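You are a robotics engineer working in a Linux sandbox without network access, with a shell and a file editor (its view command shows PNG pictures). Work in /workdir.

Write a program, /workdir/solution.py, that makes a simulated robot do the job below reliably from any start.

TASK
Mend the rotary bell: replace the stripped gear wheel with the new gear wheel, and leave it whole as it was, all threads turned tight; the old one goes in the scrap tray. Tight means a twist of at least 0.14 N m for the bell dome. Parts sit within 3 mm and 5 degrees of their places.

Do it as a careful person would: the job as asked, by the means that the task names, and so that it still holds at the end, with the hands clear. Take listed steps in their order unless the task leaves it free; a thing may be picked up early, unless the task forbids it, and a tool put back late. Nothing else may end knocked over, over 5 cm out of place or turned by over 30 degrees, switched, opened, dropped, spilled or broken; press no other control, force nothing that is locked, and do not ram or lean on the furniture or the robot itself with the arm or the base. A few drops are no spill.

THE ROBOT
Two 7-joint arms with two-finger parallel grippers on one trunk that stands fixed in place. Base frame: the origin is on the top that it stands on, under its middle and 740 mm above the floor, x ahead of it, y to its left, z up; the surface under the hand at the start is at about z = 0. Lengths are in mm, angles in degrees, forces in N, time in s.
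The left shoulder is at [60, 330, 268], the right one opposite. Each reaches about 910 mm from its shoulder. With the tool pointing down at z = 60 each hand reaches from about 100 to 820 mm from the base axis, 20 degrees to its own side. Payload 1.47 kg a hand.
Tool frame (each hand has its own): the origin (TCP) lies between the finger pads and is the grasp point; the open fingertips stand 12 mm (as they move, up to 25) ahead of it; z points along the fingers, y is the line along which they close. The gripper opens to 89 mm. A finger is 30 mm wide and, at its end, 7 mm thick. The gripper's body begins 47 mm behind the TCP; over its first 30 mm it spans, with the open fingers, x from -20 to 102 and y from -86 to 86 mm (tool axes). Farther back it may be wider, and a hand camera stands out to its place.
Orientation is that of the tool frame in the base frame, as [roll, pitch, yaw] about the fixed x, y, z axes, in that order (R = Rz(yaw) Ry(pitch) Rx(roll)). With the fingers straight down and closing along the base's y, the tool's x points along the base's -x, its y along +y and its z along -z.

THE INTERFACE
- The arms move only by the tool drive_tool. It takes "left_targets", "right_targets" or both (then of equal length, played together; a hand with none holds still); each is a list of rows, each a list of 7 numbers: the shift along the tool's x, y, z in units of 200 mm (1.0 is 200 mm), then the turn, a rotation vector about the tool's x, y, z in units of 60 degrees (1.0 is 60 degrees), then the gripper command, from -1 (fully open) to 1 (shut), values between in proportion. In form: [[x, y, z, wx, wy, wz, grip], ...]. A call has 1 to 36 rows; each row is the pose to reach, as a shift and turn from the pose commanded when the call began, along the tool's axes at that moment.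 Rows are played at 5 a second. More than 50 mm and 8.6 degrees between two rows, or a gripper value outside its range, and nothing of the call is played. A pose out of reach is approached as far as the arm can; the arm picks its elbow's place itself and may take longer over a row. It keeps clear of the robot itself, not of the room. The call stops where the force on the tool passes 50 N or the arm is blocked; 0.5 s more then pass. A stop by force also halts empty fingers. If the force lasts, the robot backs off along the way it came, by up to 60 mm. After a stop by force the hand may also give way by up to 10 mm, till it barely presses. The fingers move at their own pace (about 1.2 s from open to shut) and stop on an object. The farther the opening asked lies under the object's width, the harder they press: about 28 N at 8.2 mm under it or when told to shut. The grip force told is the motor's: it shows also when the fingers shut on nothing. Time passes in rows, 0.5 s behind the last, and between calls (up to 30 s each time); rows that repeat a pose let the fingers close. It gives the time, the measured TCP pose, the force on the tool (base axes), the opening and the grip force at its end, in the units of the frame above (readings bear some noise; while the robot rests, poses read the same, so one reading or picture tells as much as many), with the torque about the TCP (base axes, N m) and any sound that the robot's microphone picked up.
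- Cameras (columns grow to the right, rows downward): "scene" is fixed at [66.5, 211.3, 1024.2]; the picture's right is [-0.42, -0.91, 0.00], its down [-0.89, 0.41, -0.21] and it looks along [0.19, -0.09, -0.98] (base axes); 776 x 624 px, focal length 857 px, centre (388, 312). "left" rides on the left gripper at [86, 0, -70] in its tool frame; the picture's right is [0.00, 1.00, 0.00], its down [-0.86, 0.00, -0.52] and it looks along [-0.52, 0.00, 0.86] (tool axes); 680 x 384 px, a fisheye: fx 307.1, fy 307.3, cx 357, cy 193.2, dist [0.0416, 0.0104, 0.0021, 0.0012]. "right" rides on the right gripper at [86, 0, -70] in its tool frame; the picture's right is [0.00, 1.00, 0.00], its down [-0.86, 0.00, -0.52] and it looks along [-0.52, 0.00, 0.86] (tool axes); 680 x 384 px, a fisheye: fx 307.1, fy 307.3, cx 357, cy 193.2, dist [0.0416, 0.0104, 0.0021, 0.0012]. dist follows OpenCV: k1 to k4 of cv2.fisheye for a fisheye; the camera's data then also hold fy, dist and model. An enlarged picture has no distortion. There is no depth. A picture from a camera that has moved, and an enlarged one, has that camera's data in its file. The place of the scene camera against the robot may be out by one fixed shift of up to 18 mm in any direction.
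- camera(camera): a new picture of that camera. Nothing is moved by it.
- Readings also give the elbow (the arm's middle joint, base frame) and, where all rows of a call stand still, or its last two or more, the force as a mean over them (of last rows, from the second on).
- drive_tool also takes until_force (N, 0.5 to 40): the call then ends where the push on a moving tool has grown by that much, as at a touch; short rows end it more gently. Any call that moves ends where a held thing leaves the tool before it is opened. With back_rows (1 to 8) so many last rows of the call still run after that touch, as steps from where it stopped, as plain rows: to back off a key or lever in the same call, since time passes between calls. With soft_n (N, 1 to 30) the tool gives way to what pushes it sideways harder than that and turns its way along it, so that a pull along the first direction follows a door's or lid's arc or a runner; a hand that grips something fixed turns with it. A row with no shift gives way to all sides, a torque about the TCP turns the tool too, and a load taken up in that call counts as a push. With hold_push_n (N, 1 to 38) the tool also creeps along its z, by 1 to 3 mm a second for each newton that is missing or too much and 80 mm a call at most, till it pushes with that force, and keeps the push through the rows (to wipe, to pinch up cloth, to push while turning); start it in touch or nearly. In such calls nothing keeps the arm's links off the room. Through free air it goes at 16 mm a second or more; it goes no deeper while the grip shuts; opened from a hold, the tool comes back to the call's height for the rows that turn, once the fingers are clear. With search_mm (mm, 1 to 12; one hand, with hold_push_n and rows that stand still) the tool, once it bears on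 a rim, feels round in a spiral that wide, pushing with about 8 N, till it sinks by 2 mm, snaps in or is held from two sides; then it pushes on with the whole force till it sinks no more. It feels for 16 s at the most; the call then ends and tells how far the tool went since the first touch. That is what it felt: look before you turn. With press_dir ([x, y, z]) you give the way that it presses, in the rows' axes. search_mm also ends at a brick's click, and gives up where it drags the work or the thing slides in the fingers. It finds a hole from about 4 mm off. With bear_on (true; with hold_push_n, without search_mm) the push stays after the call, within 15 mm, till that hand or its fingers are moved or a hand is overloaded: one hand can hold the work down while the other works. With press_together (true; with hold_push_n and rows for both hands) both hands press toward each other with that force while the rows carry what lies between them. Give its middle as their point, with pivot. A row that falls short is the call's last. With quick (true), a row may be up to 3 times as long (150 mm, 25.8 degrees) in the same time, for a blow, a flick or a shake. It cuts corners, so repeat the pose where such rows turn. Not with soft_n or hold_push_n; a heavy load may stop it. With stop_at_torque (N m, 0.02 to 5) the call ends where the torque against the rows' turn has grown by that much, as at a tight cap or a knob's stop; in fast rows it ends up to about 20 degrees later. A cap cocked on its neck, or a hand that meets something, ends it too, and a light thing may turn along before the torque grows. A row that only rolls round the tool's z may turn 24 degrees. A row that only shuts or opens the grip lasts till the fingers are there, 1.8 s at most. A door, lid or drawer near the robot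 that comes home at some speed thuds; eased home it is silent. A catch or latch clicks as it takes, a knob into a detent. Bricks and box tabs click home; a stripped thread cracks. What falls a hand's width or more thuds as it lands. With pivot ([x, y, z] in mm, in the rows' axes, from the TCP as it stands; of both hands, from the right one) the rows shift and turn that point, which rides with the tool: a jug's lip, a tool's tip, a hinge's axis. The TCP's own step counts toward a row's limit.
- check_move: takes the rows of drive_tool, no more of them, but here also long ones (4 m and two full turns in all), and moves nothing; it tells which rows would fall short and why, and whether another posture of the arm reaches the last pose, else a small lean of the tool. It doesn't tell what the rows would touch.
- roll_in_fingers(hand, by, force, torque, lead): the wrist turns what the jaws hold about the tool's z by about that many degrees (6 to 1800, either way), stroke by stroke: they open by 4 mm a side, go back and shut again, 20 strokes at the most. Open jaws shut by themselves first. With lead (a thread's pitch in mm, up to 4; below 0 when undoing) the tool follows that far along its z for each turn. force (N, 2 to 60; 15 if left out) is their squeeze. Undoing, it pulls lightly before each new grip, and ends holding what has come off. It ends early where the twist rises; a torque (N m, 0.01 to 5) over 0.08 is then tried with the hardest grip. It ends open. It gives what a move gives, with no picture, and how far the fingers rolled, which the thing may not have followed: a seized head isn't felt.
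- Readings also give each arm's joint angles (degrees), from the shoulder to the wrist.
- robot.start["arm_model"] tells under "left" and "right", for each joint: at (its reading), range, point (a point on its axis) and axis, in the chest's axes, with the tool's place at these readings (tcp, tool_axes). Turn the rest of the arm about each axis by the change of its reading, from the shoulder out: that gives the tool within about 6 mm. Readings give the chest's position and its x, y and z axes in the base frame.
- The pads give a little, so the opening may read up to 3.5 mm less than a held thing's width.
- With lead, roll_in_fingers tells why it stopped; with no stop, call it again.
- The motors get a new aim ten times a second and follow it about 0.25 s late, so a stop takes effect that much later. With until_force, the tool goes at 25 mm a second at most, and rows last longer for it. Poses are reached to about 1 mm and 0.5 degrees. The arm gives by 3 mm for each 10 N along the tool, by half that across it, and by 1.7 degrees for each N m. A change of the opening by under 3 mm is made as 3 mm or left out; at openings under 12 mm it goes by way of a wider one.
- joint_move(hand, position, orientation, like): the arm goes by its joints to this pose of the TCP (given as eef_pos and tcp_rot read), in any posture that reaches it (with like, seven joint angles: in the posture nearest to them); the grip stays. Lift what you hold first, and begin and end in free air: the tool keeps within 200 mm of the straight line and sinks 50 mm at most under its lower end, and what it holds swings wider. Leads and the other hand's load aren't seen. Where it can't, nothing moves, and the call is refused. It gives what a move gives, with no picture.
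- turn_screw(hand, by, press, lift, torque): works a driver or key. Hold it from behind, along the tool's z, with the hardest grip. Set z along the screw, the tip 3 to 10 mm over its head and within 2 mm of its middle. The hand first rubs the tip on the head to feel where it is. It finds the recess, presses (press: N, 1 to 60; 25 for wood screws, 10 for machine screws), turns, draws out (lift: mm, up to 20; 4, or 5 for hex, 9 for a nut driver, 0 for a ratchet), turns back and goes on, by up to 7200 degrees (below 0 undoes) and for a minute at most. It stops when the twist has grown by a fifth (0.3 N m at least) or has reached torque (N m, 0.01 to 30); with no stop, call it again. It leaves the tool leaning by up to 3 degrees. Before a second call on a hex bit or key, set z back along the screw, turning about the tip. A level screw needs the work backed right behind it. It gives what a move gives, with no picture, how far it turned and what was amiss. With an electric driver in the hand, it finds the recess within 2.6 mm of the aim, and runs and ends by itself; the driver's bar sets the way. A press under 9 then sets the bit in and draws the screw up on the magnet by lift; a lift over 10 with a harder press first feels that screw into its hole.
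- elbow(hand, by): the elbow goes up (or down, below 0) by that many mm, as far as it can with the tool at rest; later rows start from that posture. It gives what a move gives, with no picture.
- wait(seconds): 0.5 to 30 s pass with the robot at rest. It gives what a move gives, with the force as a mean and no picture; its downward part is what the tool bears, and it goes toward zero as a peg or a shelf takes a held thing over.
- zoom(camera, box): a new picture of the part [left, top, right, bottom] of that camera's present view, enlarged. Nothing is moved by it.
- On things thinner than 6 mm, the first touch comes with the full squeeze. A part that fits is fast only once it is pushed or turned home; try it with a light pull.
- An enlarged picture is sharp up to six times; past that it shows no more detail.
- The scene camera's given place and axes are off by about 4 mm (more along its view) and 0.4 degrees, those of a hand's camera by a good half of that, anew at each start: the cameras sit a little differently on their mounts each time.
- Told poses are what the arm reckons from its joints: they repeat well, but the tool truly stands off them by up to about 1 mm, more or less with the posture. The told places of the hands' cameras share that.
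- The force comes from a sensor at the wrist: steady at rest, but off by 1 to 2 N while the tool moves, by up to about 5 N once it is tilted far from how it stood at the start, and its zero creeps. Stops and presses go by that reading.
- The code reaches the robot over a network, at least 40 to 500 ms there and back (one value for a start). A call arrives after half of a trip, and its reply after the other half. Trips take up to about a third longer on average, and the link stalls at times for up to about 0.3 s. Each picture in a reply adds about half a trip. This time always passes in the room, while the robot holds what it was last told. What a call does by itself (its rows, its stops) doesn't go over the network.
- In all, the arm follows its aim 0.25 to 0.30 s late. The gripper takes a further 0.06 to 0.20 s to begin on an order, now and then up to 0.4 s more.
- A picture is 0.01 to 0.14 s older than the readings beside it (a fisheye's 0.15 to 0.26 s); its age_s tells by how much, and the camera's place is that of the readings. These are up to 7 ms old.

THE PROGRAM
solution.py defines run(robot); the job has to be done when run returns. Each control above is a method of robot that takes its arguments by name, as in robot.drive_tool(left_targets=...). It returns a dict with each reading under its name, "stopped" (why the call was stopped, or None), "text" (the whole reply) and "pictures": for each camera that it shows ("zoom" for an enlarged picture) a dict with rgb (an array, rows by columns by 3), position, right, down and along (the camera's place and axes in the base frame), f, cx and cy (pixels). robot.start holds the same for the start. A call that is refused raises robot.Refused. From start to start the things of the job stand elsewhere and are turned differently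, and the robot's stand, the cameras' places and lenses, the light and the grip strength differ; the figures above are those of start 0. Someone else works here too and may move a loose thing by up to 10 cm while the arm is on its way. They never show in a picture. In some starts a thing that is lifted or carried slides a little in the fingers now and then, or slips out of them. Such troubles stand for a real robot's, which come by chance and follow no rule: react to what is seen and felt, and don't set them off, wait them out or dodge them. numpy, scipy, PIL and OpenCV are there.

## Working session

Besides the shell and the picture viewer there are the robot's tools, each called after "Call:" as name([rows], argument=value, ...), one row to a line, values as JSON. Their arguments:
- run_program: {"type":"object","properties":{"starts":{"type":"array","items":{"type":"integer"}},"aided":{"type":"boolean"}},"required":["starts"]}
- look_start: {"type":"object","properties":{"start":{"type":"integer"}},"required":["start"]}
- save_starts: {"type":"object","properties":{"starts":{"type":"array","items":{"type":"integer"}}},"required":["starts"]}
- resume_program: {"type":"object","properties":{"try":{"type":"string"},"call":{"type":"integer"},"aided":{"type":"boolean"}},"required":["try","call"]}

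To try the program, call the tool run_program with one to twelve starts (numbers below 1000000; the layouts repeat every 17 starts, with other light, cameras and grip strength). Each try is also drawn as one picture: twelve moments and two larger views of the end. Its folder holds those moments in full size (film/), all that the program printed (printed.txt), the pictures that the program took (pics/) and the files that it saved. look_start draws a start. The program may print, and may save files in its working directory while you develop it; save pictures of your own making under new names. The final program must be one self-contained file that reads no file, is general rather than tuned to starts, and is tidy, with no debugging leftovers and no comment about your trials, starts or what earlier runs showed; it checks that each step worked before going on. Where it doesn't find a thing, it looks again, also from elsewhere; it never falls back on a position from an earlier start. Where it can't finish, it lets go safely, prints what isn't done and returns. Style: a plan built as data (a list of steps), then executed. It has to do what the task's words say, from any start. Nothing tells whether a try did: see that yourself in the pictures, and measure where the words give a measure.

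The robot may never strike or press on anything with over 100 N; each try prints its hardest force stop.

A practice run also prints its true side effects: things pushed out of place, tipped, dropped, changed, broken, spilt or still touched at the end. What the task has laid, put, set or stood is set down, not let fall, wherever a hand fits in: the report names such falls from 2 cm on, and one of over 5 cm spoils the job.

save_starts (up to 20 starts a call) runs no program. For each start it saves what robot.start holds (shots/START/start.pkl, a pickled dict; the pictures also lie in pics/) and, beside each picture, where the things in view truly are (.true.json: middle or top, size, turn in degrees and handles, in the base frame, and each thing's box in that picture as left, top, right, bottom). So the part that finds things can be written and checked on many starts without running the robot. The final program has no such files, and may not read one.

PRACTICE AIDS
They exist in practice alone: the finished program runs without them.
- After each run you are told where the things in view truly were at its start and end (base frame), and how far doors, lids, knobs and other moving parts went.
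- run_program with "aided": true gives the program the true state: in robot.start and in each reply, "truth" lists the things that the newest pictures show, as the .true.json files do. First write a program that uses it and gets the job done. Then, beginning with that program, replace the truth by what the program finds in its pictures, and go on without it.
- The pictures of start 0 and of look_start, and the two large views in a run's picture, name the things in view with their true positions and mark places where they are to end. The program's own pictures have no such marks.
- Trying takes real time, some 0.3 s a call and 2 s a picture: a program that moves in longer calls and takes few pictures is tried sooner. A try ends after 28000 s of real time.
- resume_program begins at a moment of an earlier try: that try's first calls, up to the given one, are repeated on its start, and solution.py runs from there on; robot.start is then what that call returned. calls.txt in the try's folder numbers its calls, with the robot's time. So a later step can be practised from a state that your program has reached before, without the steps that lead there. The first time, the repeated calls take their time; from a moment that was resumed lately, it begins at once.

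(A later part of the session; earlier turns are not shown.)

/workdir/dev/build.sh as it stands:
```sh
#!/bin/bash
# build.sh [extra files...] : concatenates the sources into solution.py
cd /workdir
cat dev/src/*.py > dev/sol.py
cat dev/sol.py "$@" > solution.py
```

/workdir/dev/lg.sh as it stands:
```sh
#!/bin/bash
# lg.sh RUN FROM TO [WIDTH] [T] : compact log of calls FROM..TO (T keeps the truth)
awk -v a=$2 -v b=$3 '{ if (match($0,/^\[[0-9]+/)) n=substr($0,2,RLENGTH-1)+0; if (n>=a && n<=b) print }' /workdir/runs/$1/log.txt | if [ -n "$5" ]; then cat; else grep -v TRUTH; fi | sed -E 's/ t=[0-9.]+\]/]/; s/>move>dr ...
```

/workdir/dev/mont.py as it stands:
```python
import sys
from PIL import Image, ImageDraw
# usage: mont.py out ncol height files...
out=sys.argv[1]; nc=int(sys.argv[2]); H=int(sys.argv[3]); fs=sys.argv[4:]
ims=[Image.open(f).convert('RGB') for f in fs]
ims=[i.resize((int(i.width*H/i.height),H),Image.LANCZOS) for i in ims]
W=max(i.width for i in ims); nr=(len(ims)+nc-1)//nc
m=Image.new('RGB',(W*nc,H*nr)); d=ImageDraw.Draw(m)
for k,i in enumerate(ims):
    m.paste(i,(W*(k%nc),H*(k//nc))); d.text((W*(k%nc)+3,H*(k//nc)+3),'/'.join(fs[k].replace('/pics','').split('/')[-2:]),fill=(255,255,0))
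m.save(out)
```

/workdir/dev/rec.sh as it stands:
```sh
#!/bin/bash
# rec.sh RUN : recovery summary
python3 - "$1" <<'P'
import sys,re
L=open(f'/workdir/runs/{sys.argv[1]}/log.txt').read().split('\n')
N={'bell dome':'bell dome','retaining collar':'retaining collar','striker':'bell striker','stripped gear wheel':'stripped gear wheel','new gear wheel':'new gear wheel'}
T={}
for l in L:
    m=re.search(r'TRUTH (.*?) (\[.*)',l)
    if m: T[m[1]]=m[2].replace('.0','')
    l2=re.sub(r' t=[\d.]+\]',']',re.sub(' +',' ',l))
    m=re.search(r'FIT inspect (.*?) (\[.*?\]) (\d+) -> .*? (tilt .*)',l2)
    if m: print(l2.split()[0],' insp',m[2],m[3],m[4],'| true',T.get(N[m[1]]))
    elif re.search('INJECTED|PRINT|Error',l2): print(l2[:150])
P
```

```bash
cd /workdir; dev/lg.sh 048_start57 10 30 150 | cut -c1-130; ls runs/048_start57/room*; python3 dev/mont.py /tmp/m.png 2 420 runs/048_start57/room*.png $(ls runs/048_start57/pics/*_left.png | tail -1)
```

```text
[10] stations>travel>mv 6 pos [290.3, -240.5, 320.5] yaw -90.0 F [-0.2, 0.3, 0.1] Tz 0.02 op 60.5 0.0 J [50, 34, 30, 59, -16, 91, 
[11] stations>wide_view camera
[11] ===== x
[12] pick_up>grip 1 pos [290.3, -240.3, 320.4] yaw -90.0 F [-0.1, 0.4, -0.1] Tz 0.02 op 31.1 0.1 J [50, 33, 30, 59, -16, 91, -14]
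[13] look_round>travel>mv 9 pos [264.8, -39.0, 141.8] yaw -90.0 F [0.0, 0.4, 0.0] Tz 0.02 op 31.1 0.1 J [31, -3, 30, 135, 2, 48, -
[14] pick_up>grasp_yaw>lr>look_round>wide_view camera
[15] pick_up>grasp_yaw>best_yaw>roomiest>reaches check every row is in reach
[16] locate>travel>mv 7 pos [267.1, 169.9, 142.8] yaw -90.1 F [-0.1, 0.6, 0.2] Tz 0.02 op 31.1 0.0 J [27, -38, 11, 164, 8, 54, -59
[17] pick_up>locate>travel>swing 4 pos [267.3, 170.0, 143.1] yaw -160.0 F [-0.1, 0.3, 0.0] Tz 0.01 op 31.1 0.0 J [40, -37, -3, 164
[18] locate>travel>mv 8 pos [265.2, -40.3, 141.1] yaw -159.9 F [-0.1, 0.4, -0.1] Tz 0.02 op 31.1 0.0 J [50, -2, 12, 134, 0, 48, -9
[19] FIT sight gear [264.46 -39.76 0.35] yaw 25.6 tilt 0.0 score 0.93
[20] pick_up>locate>mv 6 pos [265.0, -39.7, 65.6] yaw -159.9 F [-0.2, 0.3, 0.0] Tz 0.02 op 31.1 0.1 J [49, 8, 12, 138, -3, 34, -97
[21] FIT sight gear [264.95 -40.05 0.5 ] yaw 25.6 tilt 0.0 score 0.92
[22] pick_up>take_standing>mv 5 {uf 5} pos [264.9, -39.5, 37.2] yaw -159.9 F [-0.1, 0.4, 0.1] Tz 0.01 op 31.1 0.1 J [49, 12, 11, 1
[23] pick_up>take_standing>mv 4 {uf 4} pos [264.9, -39.9, 31.5] yaw -159.9 F [-0.1, 0.3, 0.3] Tz 0.02 op 31.1 0.1 J [49, 13, 11, 1
[24] pick_up>take_standing>close_fingers>grip 1 pos [264.9, -39.9, 31.7] yaw -159.9 F [-0.1, 0.4, 0.5] Tz 0.02 op 19.6 22.6 J [49,
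[25] pick_up>take_standing>mv 4 pos [264.8, -40.0, 39.4] yaw -159.9 F [-0.1, 0.5, -0.1] Tz 0.01 op 19.6 22.8 J [49, 12, 12, 139, -
runs/048_start57/room14.png
```

View /tmp/m.png

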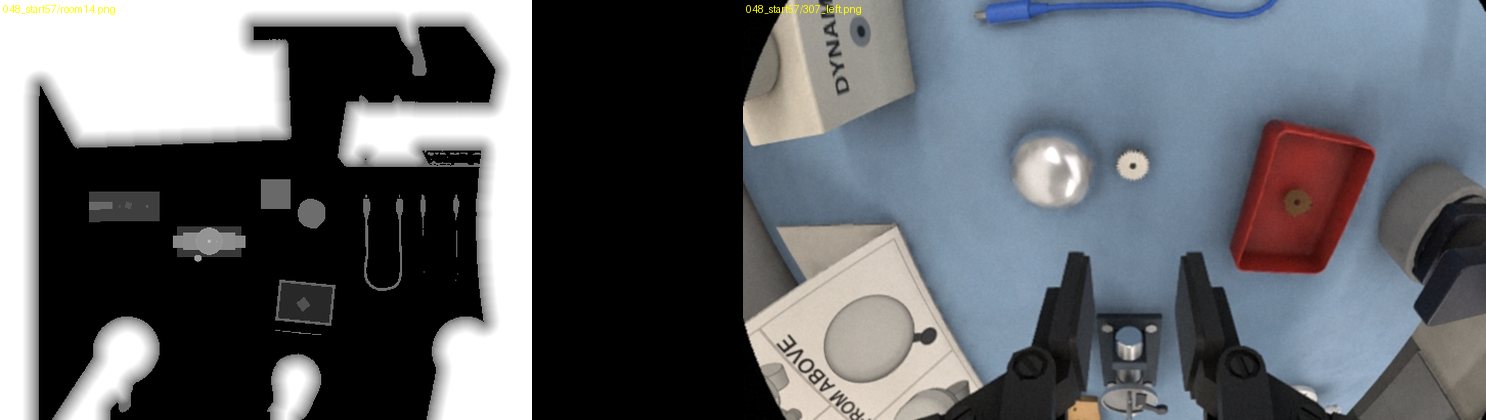

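```bash
cd /workdir; dev/build.sh dev/dbg.py dev/x_inject.py; cp -r dev/src dev/old/src_v7
```

```text
(no output)
```

Call:
run_program(starts=[60,61,62,63,64,65,66,67], aided=true)

```text
start 60: the program ran to its end; ended at 1116 s after 585 calls; force stops 0; side effects: none; picture: runs/049_start60/film.png
truly, at the start (base frame, mm): new gear wheel middle [330.0, -8.0, 6.0], turned 180.0 degrees; bell dome middle [318.0, 120.0, 74.0], turned -90.0 degrees; bell scrap top [409.0, 97.0, 4.0], turned 92.0 degrees; thumb lever middle [296.0, 136.0, 56.0], turned to -0.0 degrees (shut 0.0, open 24.0); bell parts board middle [388.0, 290.0, 10.0], turned -90.0 degrees; scrap tray middle [409.0, 97.0, 13.0], turned 92.0 degrees; blue plug middle [387.0, -188.0, 6.0], turned 90.0 degrees; blue lead middle [288.0, -220.0, 3.0]; bell leaflet middle [613.0, 100.0, 133.0], turned -89.0 degrees; blue plug middle [387.0, -252.0, 6.0], turned 90.0 degrees
truly, at the end (base frame, mm): new gear wheel middle [318.0, 105.0, 61.0], turned 62.0 degrees; bell striker middle [318.0, 120.0, 64.0], turned -89.0 degrees; retaining collar middle [318.0, 120.0, 75.0], turned -137.0 degrees; bell dome middle [318.0, 120.0, 74.0], turned -60.0 degrees; stripped gear wheel middle [408.0, 96.0, 10.0], turned -20.0 degrees; bell scrap top [409.0, 97.0, 4.0], turned 92.0 degrees; thumb lever middle [296.0, 136.0, 56.0], turned to -0.0 degrees (shut 0.0, open 24.0); scrap tray middle [409.0, 97.0, 13.0], turned 92.0 degrees; bell parts board middle [388.0, 290.0, 10.0], turned -90.0 degrees; bell leaflet middle [613.0, 100.0, 133.0], turned -89.0 degrees; white plug middle [387.0, -407.0, 6.0], turned 90.0 degrees; black lead middle [287.0, -330.0, 3.0]; black plug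 middle [387.0, -362.0, 6.0], turned 90.0 degrees; blue plug middle [387.0, -188.0, 6.0], turned 90.0 degrees; black plug middle [387.0, -298.0, 6.0], turned 90.0 degrees; blue lead middle [288.0, -220.0, 3.0]
truly, parts that move: thumb lever turns from 0 (shut) to 24 (open) degrees: -0 at the start, -0 to -0 on the way, -0 at the end
[76] unscrew the dome and set it aside: the part slipped out of the fingers
[163] put the collar on its peg: the part slipped out of the fingers
[309] fit the new gear wheel: the part slipped out of the fingers
[585] The bell is mended.
calls 585 t 1116.0

start 61: the program ran to its end; ended at 751 s after 472 calls; force stops 0; side effects: none; picture: runs/049_start61/film.png
truly, at the start (base frame, mm): new gear wheel middle [166.0, 13.0, 6.0], turned -169.0 degrees; bell dome middle [268.0, 120.0, 74.0], turned -90.0 degrees; bell scrap top [331.0, -14.0, 4.0], turned -32.0 degrees; bell leaflet middle [556.0, 148.0, 133.0], turned -95.0 degrees; scrap tray middle [331.0, -14.0, 13.0], turned -32.0 degrees; bell parts board middle [338.0, 290.0, 10.0], turned -90.0 degrees; blue plug middle [337.0, -188.0, 6.0], turned 90.0 degrees; thumb lever middle [246.0, 136.0, 56.0], turned to -0.0 degrees (shut 0.0, open 24.0); blue plug middle [337.0, -252.0, 6.0], turned 90.0 degrees; pedal ball race middle [278.0, 650.0, 23.0], turned -90.0 degrees; black plug middle [337.0, -298.0, 6.0], turned 90.0 degrees; pedal ball race middle [215.0, 643.0, 23.0], turned -90.0 degrees
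truly, at the end (base frame, mm): new gear wheel middle [268.0, 105.0, 61.0], turned -173.0 degrees; bell striker middle [268.0, 120.0, 64.0], turned -90.0 degrees; retaining collar middle [268.0, 120.0, 75.0], turned -109.0 degrees; bell dome middle [268.0, 120.0, 74.0], turned 48.0 degrees; stripped gear wheel middle [332.0, -14.0, 10.0], turned -89.0 degrees; bell scrap top [331.0, -14.0, 4.0], turned -32.0 degrees; thumb lever middle [246.0, 136.0, 56.0], turned to -0.0 degrees (shut 0.0, open 24.0); scrap tray middle [331.0, -14.0, 13.0], turned -32.0 degrees; bell parts board middle [337.0, 289.0, 10.0], turned -90.0 degrees; bell leaflet middle [556.0, 148.0, 133.0], turned -95.0 degrees; white plug middle [337.0, -407.0, 6.0], turned 90.0 degrees; black plug middle [337.0, -362.0, 6.0], turned 90.0 degrees; black lead middle [238.0, -330.0, 3.0]; black plug middle [337.0, -298.0, 6.0], turned 90.0 degrees; blue plug middle [337.0, -188.0, 6.0], turned 90.0 degrees; blue lead middle [238.0, -220.0, 3.0]
truly, parts that move: thumb lever turns from 0 (shut) to 24 (open) degrees: -0 at the start, -0 to -0 on the way, -0 at the end
[185] put the stripped gear wheel in the scrap tray: the part slipped out of the fingers
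[268] put the striker back: the part slipped out of the fingers
[334] put the collar back: the part slipped out of the fingers
[472] The bell is mended.
calls 472 t 750.7

start 62: the program ran to its end; ended at 1087 s after 620 calls; force stops 0; side effects: none; picture: runs/049_start62/film.png
truly, at the start (base frame, mm): new gear wheel middle [350.0, -137.0, 6.0], turned -29.0 degrees; bell dome middle [318.0, -30.0, 74.0], turned -90.0 degrees; bell scrap top [412.0, -9.0, 4.0], turned -166.0 degrees; thumb lever middle [296.0, -14.0, 56.0], turned to -0.0 degrees (shut 0.0, open 24.0); bell parts board middle [388.0, 140.0, 10.0], turned -90.0 degrees; scrap tray middle [412.0, -9.0, 13.0], turned -166.0 degrees; bell leaflet middle [608.0, -25.0, 133.0], turned -94.0 degrees; blue plug middle [387.0, -338.0, 6.0], turned 90.0 degrees; blue lead middle [288.0, -370.0, 3.0]; blue plug middle [387.0, -402.0, 6.0], turned 90.0 degrees; black plug middle [387.0, -448.0, 6.0], turned 90.0 degrees
truly, at the end (base frame, mm): new gear wheel middle [318.0, -44.0, 61.0], turned -118.0 degrees; bell striker middle [318.0, -30.0, 64.0], turned -90.0 degrees; retaining collar middle [318.0, -30.0, 75.0], turned -67.0 degrees; bell dome middle [318.0, -30.0, 74.0], turned -53.0 degrees; stripped gear wheel middle [410.0, -10.0, 10.0], turned -90.0 degrees; bell scrap top [412.0, -9.0, 4.0], turned -166.0 degrees; thumb lever middle [296.0, -14.0, 56.0], turned to -0.0 degrees (shut 0.0, open 24.0); scrap tray middle [412.0, -9.0, 13.0], turned -166.0 degrees; bell parts board middle [388.0, 140.0, 10.0], turned -90.0 degrees; bell leaflet middle [608.0, -25.0, 133.0], turned -94.0 degrees; black lead middle [287.0, -480.0, 3.0]; black plug middle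 [387.0, -512.0, 6.0], turned 90.0 degrees; black plug middle [387.0, -448.0, 6.0], turned 90.0 degrees; white plug middle [387.0, -557.0, 6.0], turned 90.0 degrees; blue lead middle [288.0, -370.0, 3.0]; blue plug middle [387.0, -402.0, 6.0], turned 90.0 degrees
truly, parts that move: thumb lever turns from 0 (shut) to 24 (open) degrees: -0 at the start, -0 to -0 on the way, -0 at the end
[73] unscrew the dome and set it aside: the part slipped out of the fingers
[147] put the collar on its peg: the part slipped out of the fingers
[292] fit the new gear wheel: the part slipped out of the fingers
[435] put the striker back: the part slipped out of the fingers
[462] put the striker back: the part slipped out of the fingers
[620] The bell is mended.
calls 620 t 1087.4

start 63: the program ran to its end; ended at 806 s after 472 calls; force stops 0; side effects: none; picture: runs/049_start63/film.png
truly, at the start (base frame, mm): new gear wheel middle [251.0, 101.0, 6.0], turned 35.0 degrees; bell dome middle [318.0, 120.0, 74.0], turned -90.0 degrees; bell scrap top [370.0, -3.0, 4.0], turned -58.0 degrees; bell leaflet middle [612.0, 111.0, 133.0], turned -93.0 degrees; bell parts board middle [388.0, 290.0, 10.0], turned -90.0 degrees; scrap tray middle [370.0, -3.0, 13.0], turned -58.0 degrees; thumb lever middle [296.0, 136.0, 56.0], turned to -0.0 degrees (shut 0.0, open 24.0); blue plug middle [387.0, -188.0, 6.0], turned 90.0 degrees; blue plug middle [387.0, -252.0, 6.0], turned 90.0 degrees; pedal ball race middle [328.0, 650.0, 23.0], turned -90.0 degrees; blue lead middle [288.0, -220.0, 3.0]; black plug middle [387.0, -298.0, 6.0], turned 90.0 degrees; pedal ball race middle [265.0, 643.0, 23.0], turned -90.0 degrees; pedal reflector middle [328.0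, 720.0, 40.0], turned -90.0 degrees
truly, at the end (base frame, mm): new gear wheel middle [318.0, 106.0, 61.0], turned 104.0 degrees; bell striker middle [318.0, 120.0, 64.0], turned -90.0 degrees; retaining collar middle [318.0, 120.0, 75.0], turned -89.0 degrees; bell dome middle [318.0, 120.0, 74.0], turned 87.0 degrees; stripped gear wheel middle [371.0, -3.0, 10.0], turned -125.0 degrees; bell scrap top [370.0, -3.0, 4.0], turned -58.0 degrees; thumb lever middle [296.0, 136.0, 56.0], turned to -0.0 degrees (shut 0.0, open 24.0); scrap tray middle [370.0, -3.0, 13.0], turned -58.0 degrees; bell parts board middle [389.0, 289.0, 10.0], turned -91.0 degrees; bell leaflet middle [612.0, 111.0, 133.0], turned -93.0 degrees; white plug middle [387.0, -407.0, 6.0], turned 90.0 degrees; black lead middle [288.0, -330.0, 3.0]; black plug middle [387.0, -362.0, 6.0], turned 90.0 degrees; blue plug middle [387.0, -188.0, 6.0], turned 90.0 degrees; black plug middle [387.0, -298.0, 6.0], turned 90.0 degrees; blue lead middle [288.0, -220.0, 3.0]
truly, parts that move: thumb lever turns from 0 (shut) to 24 (open) degrees: -0 at the start, -0 to -0 on the way, -0 at the end
[137] put the striker on its peg: the part slipped out of the fingers
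[363] start the dome on its thread: the part slipped out of the fingers
[472] The bell is mended.
calls 472 t 805.9

start 64: the program ran to its end; ended at 807 s after 485 calls; force stops 0; side effects: none; picture: runs/049_start64/film.png
truly, at the start (base frame, mm): new gear wheel middle [171.0, 39.0, 6.0], turned 118.0 degrees; bell dome middle [318.0, 70.0, 74.0], turned -90.0 degrees; bell scrap top [365.0, -69.0, 4.0], turned -34.0 degrees; bell parts board middle [388.0, 240.0, 10.0], turned -90.0 degrees; thumb lever middle [296.0, 86.0, 56.0], turned to -0.0 degrees (shut 0.0, open 24.0); bell leaflet middle [615.0, 80.0, 133.0], turned -90.0 degrees; scrap tray middle [365.0, -69.0, 13.0], turned -34.0 degrees; blue plug middle [387.0, -238.0, 6.0], turned 90.0 degrees; blue lead middle [288.0, -270.0, 3.0]; blue plug middle [387.0, -302.0, 6.0], turned 90.0 degrees
truly, at the end (base frame, mm): 
truly, parts that move: thumb lever turns from 0 (shut) to 24 (open) degrees: -0 at the start, -0 to -0 on the way, -0 at the end
[115] put the collar on its peg: the part slipped out of the fingers
[228] put the stripped gear wheel in the scrap tray: the part slipped out of the fingers
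[331] put the striker back: the part slipped out of the fingers
[485] The bell is mended.
calls 485 t 807.2

start 65: the program ran to its end; ended at 1280 s after 644 calls; force stops 0; side effects: none; picture: runs/049_start65/film.png
truly, at the start (base frame, mm): new gear wheel middle [426.0, 110.0, 6.0], turned 130.0 degrees; bell dome middle [318.0, 170.0, 74.0], turned -90.0 degrees; bell scrap top [284.0, -58.0, 4.0], turned 95.0 degrees; bell parts board middle [388.0, 340.0, 10.0], turned -90.0 degrees; bell leaflet middle [603.0, 154.0, 133.0], turned -87.0 degrees; thumb lever middle [296.0, 186.0, 56.0], turned to -0.0 degrees (shut 0.0, open 24.0); blue plug middle [387.0, -138.0, 6.0], turned 90.0 degrees; scrap tray middle [284.0, -58.0, 13.0], turned 95.0 degrees; blue plug middle [387.0, -202.0, 6.0], turned 90.0 degrees; pedal ball race middle [328.0, 700.0, 23.0], turned -90.0 degrees; pedal ball race middle [265.0, 693.0, 23.0], turned -90.0 degrees; blue lead middle [288.0, -170.0, 3.0]; black plug middle [387.0, -248.0, 6.0], turned 90.0 degrees
truly, at the end (base frame, mm): new gear wheel middle [318.0, 155.0, 61.0], turned 127.0 degrees; bell striker middle [318.0, 170.0, 64.0], turned -90.0 degrees; retaining collar middle [318.0, 170.0, 75.0], turned 139.0 degrees; bell dome middle [318.0, 170.0, 74.0], turned -111.0 degrees; stripped gear wheel middle [286.0, -57.0, 10.0], turned 92.0 degrees; bell scrap top [284.0, -58.0, 4.0], turned 95.0 degrees; thumb lever middle [296.0, 186.0, 56.0], turned to -0.0 degrees (shut 0.0, open 24.0); bell parts board middle [388.0, 339.0, 10.0], turned -90.0 degrees; bell leaflet middle [603.0, 154.0, 133.0], turned -87.0 degrees; scrap tray middle [284.0, -58.0, 13.0], turned 95.0 degrees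; white plug middle [387.0, -357.0, 6.0], turned 90.0 degrees; blue plug middle [387.0, -138.0, 6.0], turned 90.0 degrees; black lead middle [287.0, -280.0, 3.0]; black plug middle [387.0, -312.0, 6.0], turned 90.0 degrees; blue lead middle [288.0, -170.0, 3.0]; black plug middle [387.0, -248.0, 6.0], turned 90.0 degrees
truly, parts that move: thumb lever turns from 0 (shut) to 24 (open) degrees: -0 at the start, -0 to -0 on the way, -0 at the end
[142] put the striker on its peg: the part slipped out of the fingers
[213] put the stripped gear wheel in the scrap tray: the part slipped out of the fingers
[366] put the collar back: the part slipped out of the fingers
[461] start the dome on its thread: the part slipped out of the fingers
[644] The bell is mended.
calls 644 t 1280.0

start 66: the program ran to its end; ended at 1378 s after 749 calls; force stops 0; side effects: none; picture: runs/049_start66/film.png
truly, at the start (base frame, mm): new gear wheel middle [378.0, 73.0, 6.0], turned -79.0 degrees; bell dome middle [318.0, 20.0, 74.0], turned -90.0 degrees; bell scrap top [269.0, -171.0, 4.0], turned 136.0 degrees; bell parts board middle [388.0, 190.0, 10.0], turned -90.0 degrees; bell leaflet middle [586.0, 62.0, 133.0], turned -99.0 degrees; thumb lever middle [296.0, 36.0, 56.0], turned to -0.0 degrees (shut 0.0, open 24.0); scrap tray middle [269.0, -171.0, 13.0], turned 136.0 degrees; blue plug middle [387.0, -288.0, 6.0], turned 90.0 degrees; blue lead middle [288.0, -320.0, 3.0]; blue plug middle [387.0, -352.0, 6.0], turned 90.0 degrees; pedal ball race middle [328.0, 550.0, 23.0], turned -90.0 degrees
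truly, at the end (base frame, mm): new gear wheel middle [318.0, 6.0, 61.0], turned -104.0 degrees; bell striker middle [318.0, 20.0, 64.0], turned -90.0 degrees; retaining collar middle [318.0, 20.0, 75.0], turned -112.0 degrees; bell dome middle [318.0, 20.0, 74.0], turned -154.0 degrees; stripped gear wheel middle [274.0, -177.0, 10.0], turned -115.0 degrees; bell scrap top [269.0, -171.0, 4.0], turned 136.0 degrees; thumb lever middle [296.0, 36.0, 56.0], turned to -0.0 degrees (shut 0.0, open 24.0); bell parts board middle [385.0, 187.0, 10.0], turned -91.0 degrees; scrap tray middle [269.0, -171.0, 13.0], turned 136.0 degrees; bell leaflet middle [586.0, 62.0, 133.0], turned -99.0 degrees; black lead middle [287.0, -430.0, 3.0]; white plug middle [387.0, -507.0, 6.0], turned 90.0 degrees; black plug middle [387.0, -462.0, 6.0], turned 90.0 degrees; black plug middle [387.0, -398.0, 6.0], turned 90.0 degrees; blue lead middle [288.0, -320.0, 3.0]; blue plug middle [387.0, -352.0, 6.0], turned 90.0 degrees
truly, parts that move: thumb lever turns from 0 (shut) to 24 (open) degrees: -0 at the start, -0 to -0 on the way, -0 at the end
[78] unscrew the dome and set it aside: the part slipped out of the fingers
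[396] start the dome on its thread: the part slipped out of the fingers
[547] start the dome on its thread: the part slipped out of the fingers
[637] start the dome on its thread: the part slipped out of the fingers
[749] The bell is mended.
calls 749 t 1377.5

start 67: the program ran to its end; ended at 1284 s after 728 calls; force stops 0; side effects: none; picture: runs/049_start67/film.png
truly, at the start (base frame, mm): new gear wheel middle [181.0, 42.0, 6.0], turned -90.0 degrees; bell dome middle [268.0, 70.0, 74.0], turned -90.0 degrees; bell scrap top [315.0, -65.0, 4.0], turned -144.0 degrees; bell leaflet middle [543.0, 98.0, 133.0], turned -85.0 degrees; bell parts board middle [338.0, 240.0, 10.0], turned -90.0 degrees; thumb lever middle [246.0, 86.0, 56.0], turned to -0.0 degrees (shut 0.0, open 24.0); scrap tray middle [315.0, -65.0, 13.0], turned -144.0 degrees; blue plug middle [337.0, -238.0, 6.0], turned 90.0 degrees; blue plug middle [337.0, -302.0, 6.0], turned 90.0 degrees; blue lead middle [238.0, -270.0, 3.0]; black plug middle [337.0, -348.0, 6.0], turned 90.0 degrees
truly, at the end (base frame, mm): new gear wheel middle [268.0, 56.0, 61.0], turned -90.0 degrees; bell striker middle [268.0, 70.0, 64.0], turned -90.0 degrees; retaining collar middle [268.0, 70.0, 75.0], turned -122.0 degrees; bell dome middle [268.0, 70.0, 74.0], turned 106.0 degrees; stripped gear wheel middle [317.0, -66.0, 10.0], turned -80.0 degrees; bell scrap top [315.0, -65.0, 4.0], turned -144.0 degrees; thumb lever middle [246.0, 86.0, 56.0], turned to -0.0 degrees (shut 0.0, open 24.0); scrap tray middle [315.0, -65.0, 13.0], turned -144.0 degrees; bell parts board middle [337.0, 240.0, 10.0], turned -90.0 degrees; bell leaflet middle [543.0, 98.0, 133.0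], turned -85.0 degrees; white plug middle [337.0, -457.0, 6.0], turned 90.0 degrees; black plug middle [337.0, -412.0, 6.0], turned 90.0 degrees; black lead middle [237.0, -380.0, 3.0]; black plug middle [337.0, -348.0, 6.0], turned 90.0 degrees; blue plug middle [337.0, -302.0, 6.0], turned 90.0 degrees; blue plug middle [337.0, -238.0, 6.0], turned 90.0 degrees
truly, parts that move: thumb lever turns from 0 (shut) to 24 (open) degrees: -0 at the start, -0 to -0 on the way, -0 at the end
[120] put the collar on its peg: the part slipped out of the fingers
[336] fit the new gear wheel: the part slipped out of the fingers
[394] put the striker back: the part slipped out of the fingers
[542] put the collar back: the part slipped out of the fingers
[622] start the dome on its thread: the part slipped out of the fingers
[728] The bell is mended.
calls 728 t 1283.5
```

```bash
cd /workdir; for n in "bell dome" "retaining collar" "bell striker" "stripped gear" "new gear"; do grep "TRUTH $n" runs/049_start64/log.txt | tail -1 | sed -E 's/ +/ /g'; done; dev/lg.sh 049_start64 481 490 150; echo; dev/rec.sh 049_start66 | cut -c1-140 | awk '!/like 0.00|like 0.1|like 0.2/' | tail -16; dev/lg.sh 049_start66 544 547 170; dev/lg.sh 049_start66 634 637 170
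```

```text
[81 t=131.0] TRUTH bell dome [200.0, 140.0, 14.0] -140.0 0
[429 t=665.3] TRUTH retaining collar [318.0, 70.0, 75.0] -112.0 0
[379 t=597.9] TRUTH bell striker [318.0, 70.0, 64.0] -90.0 0
[267 t=414.3] TRUTH stripped gear wheel [366.0, -71.0, 10.0] 35.0 180
[347 t=549.5] TRUTH new gear wheel [318.0, 55.0, 61.0] 104.0 0
[481] tighten_dome>drive>_follow2 3 pos [318.1, 70.2, 84.2] yaw -43.3 F [-0.3, -0.1, 0.0] Tz 0.21 op 57.6 25.3 J [20, -5, 26, 149, 4, 36, -1]
[482] tighten_dome>grip>_follow2 1 pos [318.1, 70.2, 84.2] yaw -43.8 F [-0.3, 0.2, -0.1] Tz 0.02 op 74.8 0.0 J [20, -5, 26, 149, 4, 36, -1]
[483] tighten_dome>mv>_follow2 9 pos [317.0, 69.7, 143.6] yaw -43.3 F [-0.5, 0.4, -0.1] Tz 0.01 op 74.8 0.1 J [21, -14, 24, 145, 8, 48, -4]
[484] FIT sight_on_seat dome [318.08 70.21 60.16] yaw -89.8 tilt 1.5 score 0.72
[484] ===== take the hand clear
[485] travel>mv>_follow2 5 pos [317.2, 70.3, 250.1] yaw -43.3 F [-0.3, 0.0, -0.2] Tz 0.01 op 74.8 0.1 J [21, -23, 21, 134, 8, 68, -6]
[485] PRINT The bell is mended.

[78] PRINT unscrew the dome and set it aside: the part slipped out of the fingers
[103]  insp [202. -32. 0.] 12 tilt 3.4 mid [198.9 -29.7 13.6] like 0.62 score 0.46 8s | true [199, -31, 14] -129 0
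[270]  insp [390. -8. 0.] 12 tilt 0.2 mid [390. -8.8 5.4] like 0.83 score 0.67 12s | true [390, -9, 6] -76 0
[395] INJECTED bell dome
[396] PRINT start the dome on its thread: the part slipped out of the fingers
[410]  insp [318. 20. 55.] 14 tilt 40.8 mid [316.3 27.2 61.8] like 0.42 score 0.30 40s | true [243, 24, 14] -45 180
[421]  insp [244. 22. 0.] 12 tilt 2.0 mid [242.6 24.7 27.8] like 0.66 score 0.47 7s | true [243, 24, 14] -45 180
[461]  insp [201. -20. 0.] 14 tilt 179.3 mid [200.4 -20.1 15.4] like 0.77 score 0.57 8s | true [201, -20, 14] 31 180
[478]  insp [200. -20. 0.] 14 tilt 179.7 mid [200.3 -20.3 14.4] like 0.73 score 0.53 7s | true [201, -20, 14] 31 180
[531]  insp [182. -6. 0.] 12 tilt 179.4 mid [181.3 -5. 14.5] like 0.72 score 0.52 6s | true [181, -5, 14] 11 180
[547] PRINT start the dome on its thread: the part slipped out of the fingers
[565]  insp [181. -5. 0.] 14 tilt 179.5 mid [175.2 -5.8 14.1] like 0.74 score 0.54 9s | true [175, -6, 14] 6 180
[616]  insp [182. 2. 0.] 12 tilt 179.7 mid [182.1 4.7 14.5] like 0.71 score 0.52 7s | true [182, 5, 14] -11 180
[637] PRINT start the dome on its thread: the part slipped out of the fingers
[665]  insp [152. -82. 0.] 12 tilt 0.4 mid [148.4 -90.4 14.8] like 0.60 score 0.44 7s | true [148, -90, 14] 18 0
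[749] PRINT The bell is mended.
[544] reach_in>centre_on>drive>_follow2 2 pos [183.5, -13.6, 37.8] yaw 104.3 F [0.3, 0.9, -0.8] Tz 0.12 op 70.3 0.1 J [-74, -63, 133, 86, 23, 111, 152]
[545] take_fallen>close_fingers>grip>_follow2 1 pos [184.2, -13.7, 38.0] yaw 104.9 F [0.5, 1.2, 0.0] Tz 0.18 op 57.5 27.8 J [-74, -63, 133, 86, 23, 111, 152]
[546] take_fallen>mv>_follow2 11 pos [183.8, -14.0, 65.4] yaw 104.9 F [0.3, 0.9, -1.0] Tz 0.11 op 57.5 27.8 J [-73, -60, 132, 86, 21, 113, 153]
[547] rise>mv>_follow2 5 pos [183.4, -14.1, 141.5] yaw 104.9 F [0.2, 0.6, -0.5] Tz 0.11 op 27.5 1.3 ['stopped in row 5: the held thing left the tool; the commanded pose i
[547] PRINT start the dome on its thread: the part slipped out of the fingers
[634] pick_up>rise>drive>_follow2 9 pos [185.1, -3.8, 142.2] yaw 105.5 F [0.7, -0.5, -0.6] Tz 0.04 op 57.5 27.5 J [8, -28, 60, 146, 31, 54, 151]
[635] set_aside>pick_up>free_spot>roomiest>reaches check left hand would fall short: row 3, 4 (row 3: joint 2, 7 at its end (1 is at the shoulder);
[636] set_aside>pick_up>free_spot>roomiest>reaches check every row is in reach
[637] travel>mv>_follow2 4 pos [179.5, 32.9, 142.0] yaw 90.1 F [0.5, -0.4, -0.5] Tz 0.03 op 33.6 1.0 ['heard: thud', 'stopped in row 4: the held thing left the tool; the 
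[637] PRINT start the dome on its thread: the part slipped out of the fingers
```

View /workdir/runs/049_start64/film.png

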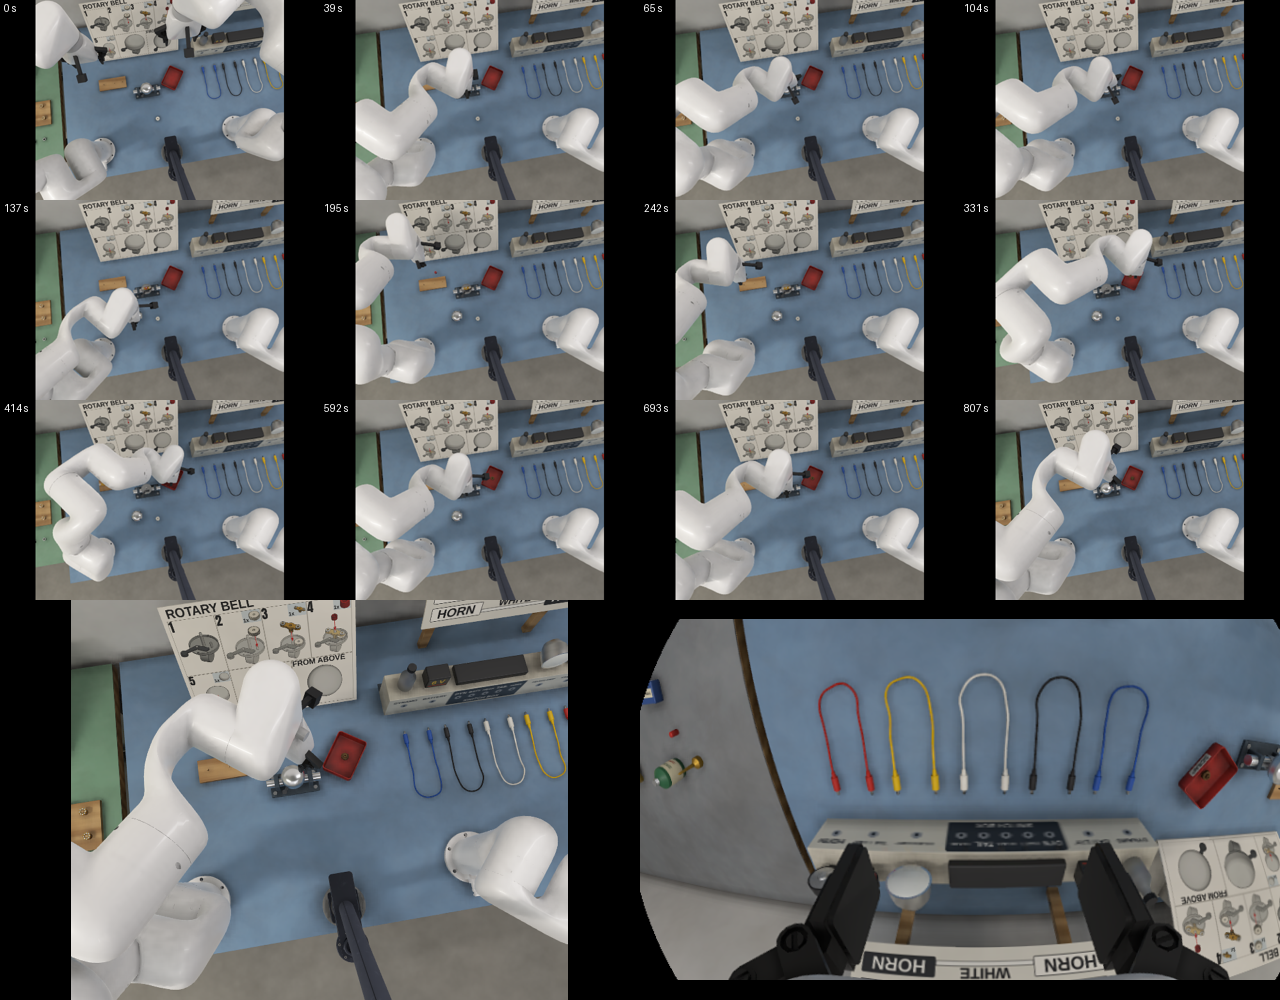

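```bash
cd /workdir && cat dev/build.sh && wc -l dev/src/*.py && cat dev/src/a_geometry.py dev/src/b_shapes.py
```

```text
#!/bin/bash
# build.sh [extra files...] : concatenates the sources into solution.py
cd /workdir
cat dev/src/*.py > dev/sol.py
cat dev/sol.py "$@" > solution.py
  103 dev/src/a_geometry.py
  139 dev/src/b_shapes.py
  220 dev/src/c_vision.py
  100 dev/src/d_survey.py
  173 dev/src/e_arm.py
  145 dev/src/f_parts.py
  311 dev/src/g_workshop.py
  514 dev/src/h_actions.py
   50 dev/src/i_plan.py
 1755 total
"""Mend the rotary bell: swap its stripped gear wheel for the new one.

The left arm does the whole job and finds everything with its hand camera.
Lengths are in mm, angles in degrees, forces in N and twists in N m.
"""
import math
from contextlib import suppress
from dataclasses import dataclass
from functools import lru_cache
from heapq import nlargest
from itertools import chain, combinations, product
from operator import itemgetter
from typing import Callable

import cv2
import numpy as np
from scipy.ndimage import map_coordinates
from scipy.spatial.transform import Rotation


# ------------------------------------------------------------------ geometry

def turn(x=0.0, y=0.0, z=0.0):
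    """The rotation matrix of a rotation vector."""
    return Rotation.from_rotvec([x, y, z], degrees=True).as_matrix()


def turn_vector(matrix):
    return Rotation.from_matrix(matrix).as_rotvec(degrees=True)


def wrap(angle, period=360.0):
    """The same angle, as near to zero as the period allows."""
    return (angle + period / 2) % period - period / 2


def heading(angle):
    """The level unit vector at this yaw."""
    return np.array([math.cos(math.radians(angle)), math.sin(math.radians(angle)), 0.0])


def distance(a, b):
    """The level distance between two points."""
    return math.hypot(a[0] - b[0], a[1] - b[1])


class Pose:
    """A rigid frame: origin p and axes R."""

    def __init__(self, p=(0, 0, 0), R=None):
        self.p = np.array(p, float)
        self.R = np.eye(3) if R is None else np.array(R, float)

    def __matmul__(self, other):
        return Pose(self.apply(other.p), self.R @ other.R)

    def apply(self, points):
        return np.asarray(points, float) @ self.R.T + self.p

    def inverse(self):
        return Pose(-self.R.T @ self.p, self.R.T)

    def shifted(self, shift):
        return Pose(self.p + shift, self.R)

    def raised(self, rise):
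        return self.shifted([0, 0, rise])

    def at_height(self, z):
        return self.raised(z - self.p[2])

    def spun(self, angle):
        return Pose(self.p, turn(z=angle) @ self.R)

    @property
    def yaw(self):
        return math.degrees(math.atan2(self.R[1, 0], self.R[0, 0]))

    @property
    def tilt(self):
        return math.degrees(math.acos(np.clip(self.R[2, 2], -1, 1)))


def alike(a, b, reach):
    """Whether two poses lie within this level distance and are turned about the same."""
    return distance(a.p, b.p) < reach and np.trace(a.R.T @ b.R) > 2.95


def upright(point, yaw=0.0):
    return Pose(point, turn(z=yaw))


def hand_pose(point, yaw, lean=0.0):
    """The tool pointing down; its camera stands out opposite to heading(yaw), and a lean raises the camera's side."""
    return Pose(point, turn(z=yaw) @ np.diag([-1.0, 1.0, -1.0]) @ turn(y=lean))


def fingertip_lead(opening):
    """How far the fingertips stand ahead of the TCP at this opening."""
    return float(np.interp(opening, [0, 12, 20, 30, 40, 58, 70, 89],
                           [24.6, 25.3, 25.6, 25.1, 24.4, 21.7, 18.8, 12.3]))


# -------------------------------------------------------------------- shapes
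# An outline gives the edges of a thing that an eye sees, as rows of
# [point, tangent] in the thing's own frame (origin in the middle of its foot).

def arc(radius, z, facing=0.0, span=180.0, count=32, centre=(0, 0)):
    angles = np.radians(facing + span * ((2 * np.arange(count) + 1) / count - 1))
    cos, sin, zero = np.cos(angles), np.sin(angles), np.zeros(count)
    return np.stack([centre[0] + radius * cos, centre[1] + radius * sin, zero + z,
                     -sin, cos, zero], axis=1)


def line(start, end, count):
    start, end = np.array(start, float), np.array(end, float)
    points = start + np.outer((np.arange(count) + 0.5) / count, end - start)
    return np.hstack([points, np.tile((end - start) / np.linalg.norm(end - start), (count, 1))])


def bearing(eye, centre=(0, 0)):
    return math.degrees(math.atan2(eye[1] - centre[1], eye[0] - centre[0]))


def flanks(radius, low, high, eye, count=4, centre=(0, 0)):
    """The two contour lines of an upright cylinder."""
    side = math.degrees(math.acos(min(1.0, radius / max(distance(eye, centre), 1e-6))))
    feet = [np.array([*centre, 0]) + radius * heading(bearing(eye, centre) + s) for s in (side, -side)]
    return np.vstack([line(foot + [0, 0, low], foot + [0, 0, high], count) for foot in feet])


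def slant(eye):
    """The angle between a thing's axis and the line to the eye."""
    return math.degrees(math.atan2(math.hypot(eye[0], eye[1]), eye[2]))


def dome_outline(eye):
    """The rim of the skirt and the contour of the half ellipsoid above it."""
    radii, middle = np.array([28.93, 28.93, 18.0]), np.array([0, 0, 10.2])
    ray = (eye - middle) / radii
    reach = np.linalg.norm(ray)
    across = heading(bearing(eye) + 90)
    up = np.cross(ray / reach, across)
    angles = np.radians(np.linspace(-8, 188, 90))[:, None]
    rim = np.cos(angles) * across + np.sin(angles) * up
    points = middle + radii * (ray / reach ** 2 + math.sqrt(1 - 1 / reach ** 2) * rim)
    tangents = radii * (np.cos(angles) * up - np.sin(angles) * across) / radii[0]
    return np.vstack([np.hstack([points, tangents]), arc(radii[0], 0, bearing(eye), 68 if eye[2] > 0 else 180, 64)])


def collar_outline(eye):
    near = bearing(eye)
    edges = np.vstack([arc(6.0, 7.57, near + 180, 80, 28), arc(6.0, 0.2, near, 70, 26),
                       arc(3.42, 8.0, near, 110, 22), flanks(6.0, 0.8, 7.4, eye, 4 if slant(eye) < 50 else 12)])
    return edges if eye[2] > 4 else edges * [1, 1, -1, 1, 1, -1] + [0, 0, 8, 0, 0, 0]


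def bar_edges(z):
    """The rim of the striker's bar at this height."""
    edges = []
    for side in (-1, 1):
        edges += [arc(5.35, z, 90 - 90 * side, 90, 12, (17.05 * side, 0)), arc(7.95, z, 90 * side, 42, 8)]
        edges += [line([6.5 * end, 5.35 * side, z], [17 * end, 5.35 * side, z], 8) for end in (-1, 1)]
    return np.vstack(edges)


BAR_TOP, BAR_UNDERSIDE = bar_edges(15.45), bar_edges(11.6)


def striker_outline(eye):
    """Its bar lies along x, with a washer on each end, and stands on a long pinion."""
    near = bearing(eye)
    if slant(eye) < 50:
        edges = [arc(3.0, 15.3, near, 80, 10)]
        for side in (-1, 1):
            centre = (17.05 * side, 0)
            edges += [arc(5.3, 17.0, centre=centre), arc(2.14, 17.0, count=14, centre=centre),
                      arc(7.95, 15.3, 90 * side, 42, 10)]
        return np.vstack(edges)
    face, back = (BAR_TOP, BAR_UNDERSIDE) if eye[2] > 13.5 else (BAR_UNDERSIDE, BAR_TOP)
    edges = [face, back[back[:, 1] * eye[1] > 0], flanks(4.45, 0.5, 8 if eye[2] > 13.5 else 11, eye, 8)]
    return np.vstack(edges + [arc(4.15, 0, near, 70, 10) if slant(eye) < 105 else arc(2.8, 0, count=20)])


TOOTH_PITCH = 360 / 26


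def gear_teeth(z):
    edges = []
    for angle in np.arange(26) * TOOTH_PITCH:
        out, across, level = heading(angle), heading(angle + 90), np.array([0, 0, z])
        edges += [arc(10.37, z, angle, count=1), arc(8.89, z, angle + TOOTH_PITCH / 2, count=1)]
        edges += [line(level + 9.0 * out + 0.71 * side * across, level + 10.0 * out + 0.47 * side * across, 1)
                  for side in (-1, 1)]
    return np.vstack(edges)


GEAR_TOP, GEAR_UNDERSIDE = gear_teeth(11.0), gear_teeth(5.1)


def gear_outline(eye):
    """The toothed wheel, its bore and, seen from the side, the small pinion that it stands on."""
    face, back, end = (GEAR_TOP, GEAR_UNDERSIDE, 11.0) if eye[2] > 8 else (GEAR_UNDERSIDE, GEAR_TOP, 0.0)
    edges = [face, back[back[:, :3] @ heading(bearing(eye)) > 7.5], arc(2.27, end, count=24)]
    if 50 < slant(eye) < 130:
        edges += [flanks(10.1, 5.3, 10.8, eye, 16), flanks(5.2, 0.2, 3, eye, 8), arc(5.0, 0, bearing(eye), 60, 24)]
    return np.vstack(edges)


def peg_outline(eye, height, centre=(0, 0)):
    return np.vstack([arc(1.52, height, count=16, centre=centre), arc(2.2, 0, bearing(eye, centre), 70, 8, centre),
                      flanks(2.2, 0.3, height - 0.8, eye, round(height), centre)])


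BOARD_TOP = 10.0
PEGS = {"low peg": (-51.3, 3.2), "middle peg": (-9.7, 5.2), "tall peg": (44.6, 10.2)}


def board_outline(eye):
    """The top face, with its length along x, and the pegs on it (place along x, height)."""
    edges = []
    for side in (-1, 1):
        edges += [line([-66, 29.8 * side, BOARD_TOP], [66, 29.8 * side, BOARD_TOP], 40),
                  line([69.9 * side, -26, BOARD_TOP], [69.9 * side, 26, BOARD_TOP], 24)]
    for along, height in PEGS.values():
        edges.append(peg_outline(eye, height, (along, 0)) + [0, 0, BOARD_TOP, 0, 0, 0])
    return np.vstack(edges)


POST_TOP = 84.8


def base_outline(eye):
    """The opened bell, with x toward the gear's pin: rim, lever rivet and tip of the post."""
    return np.vstack([arc(25.96, 57.76, 66, 140, 60), arc(24.55, 57.76, 66, 140, 40),
                      arc(2.07, 57.7, count=30, centre=(-9.2, -10.05)), arc(1.54, POST_TOP, count=16)])


def base_and_collar_outline(eye):
    return np.vstack([base_outline(eye), collar_outline(eye - [0, 0, 71]) + [0, 0, 71, 0, 0, 0]])
```

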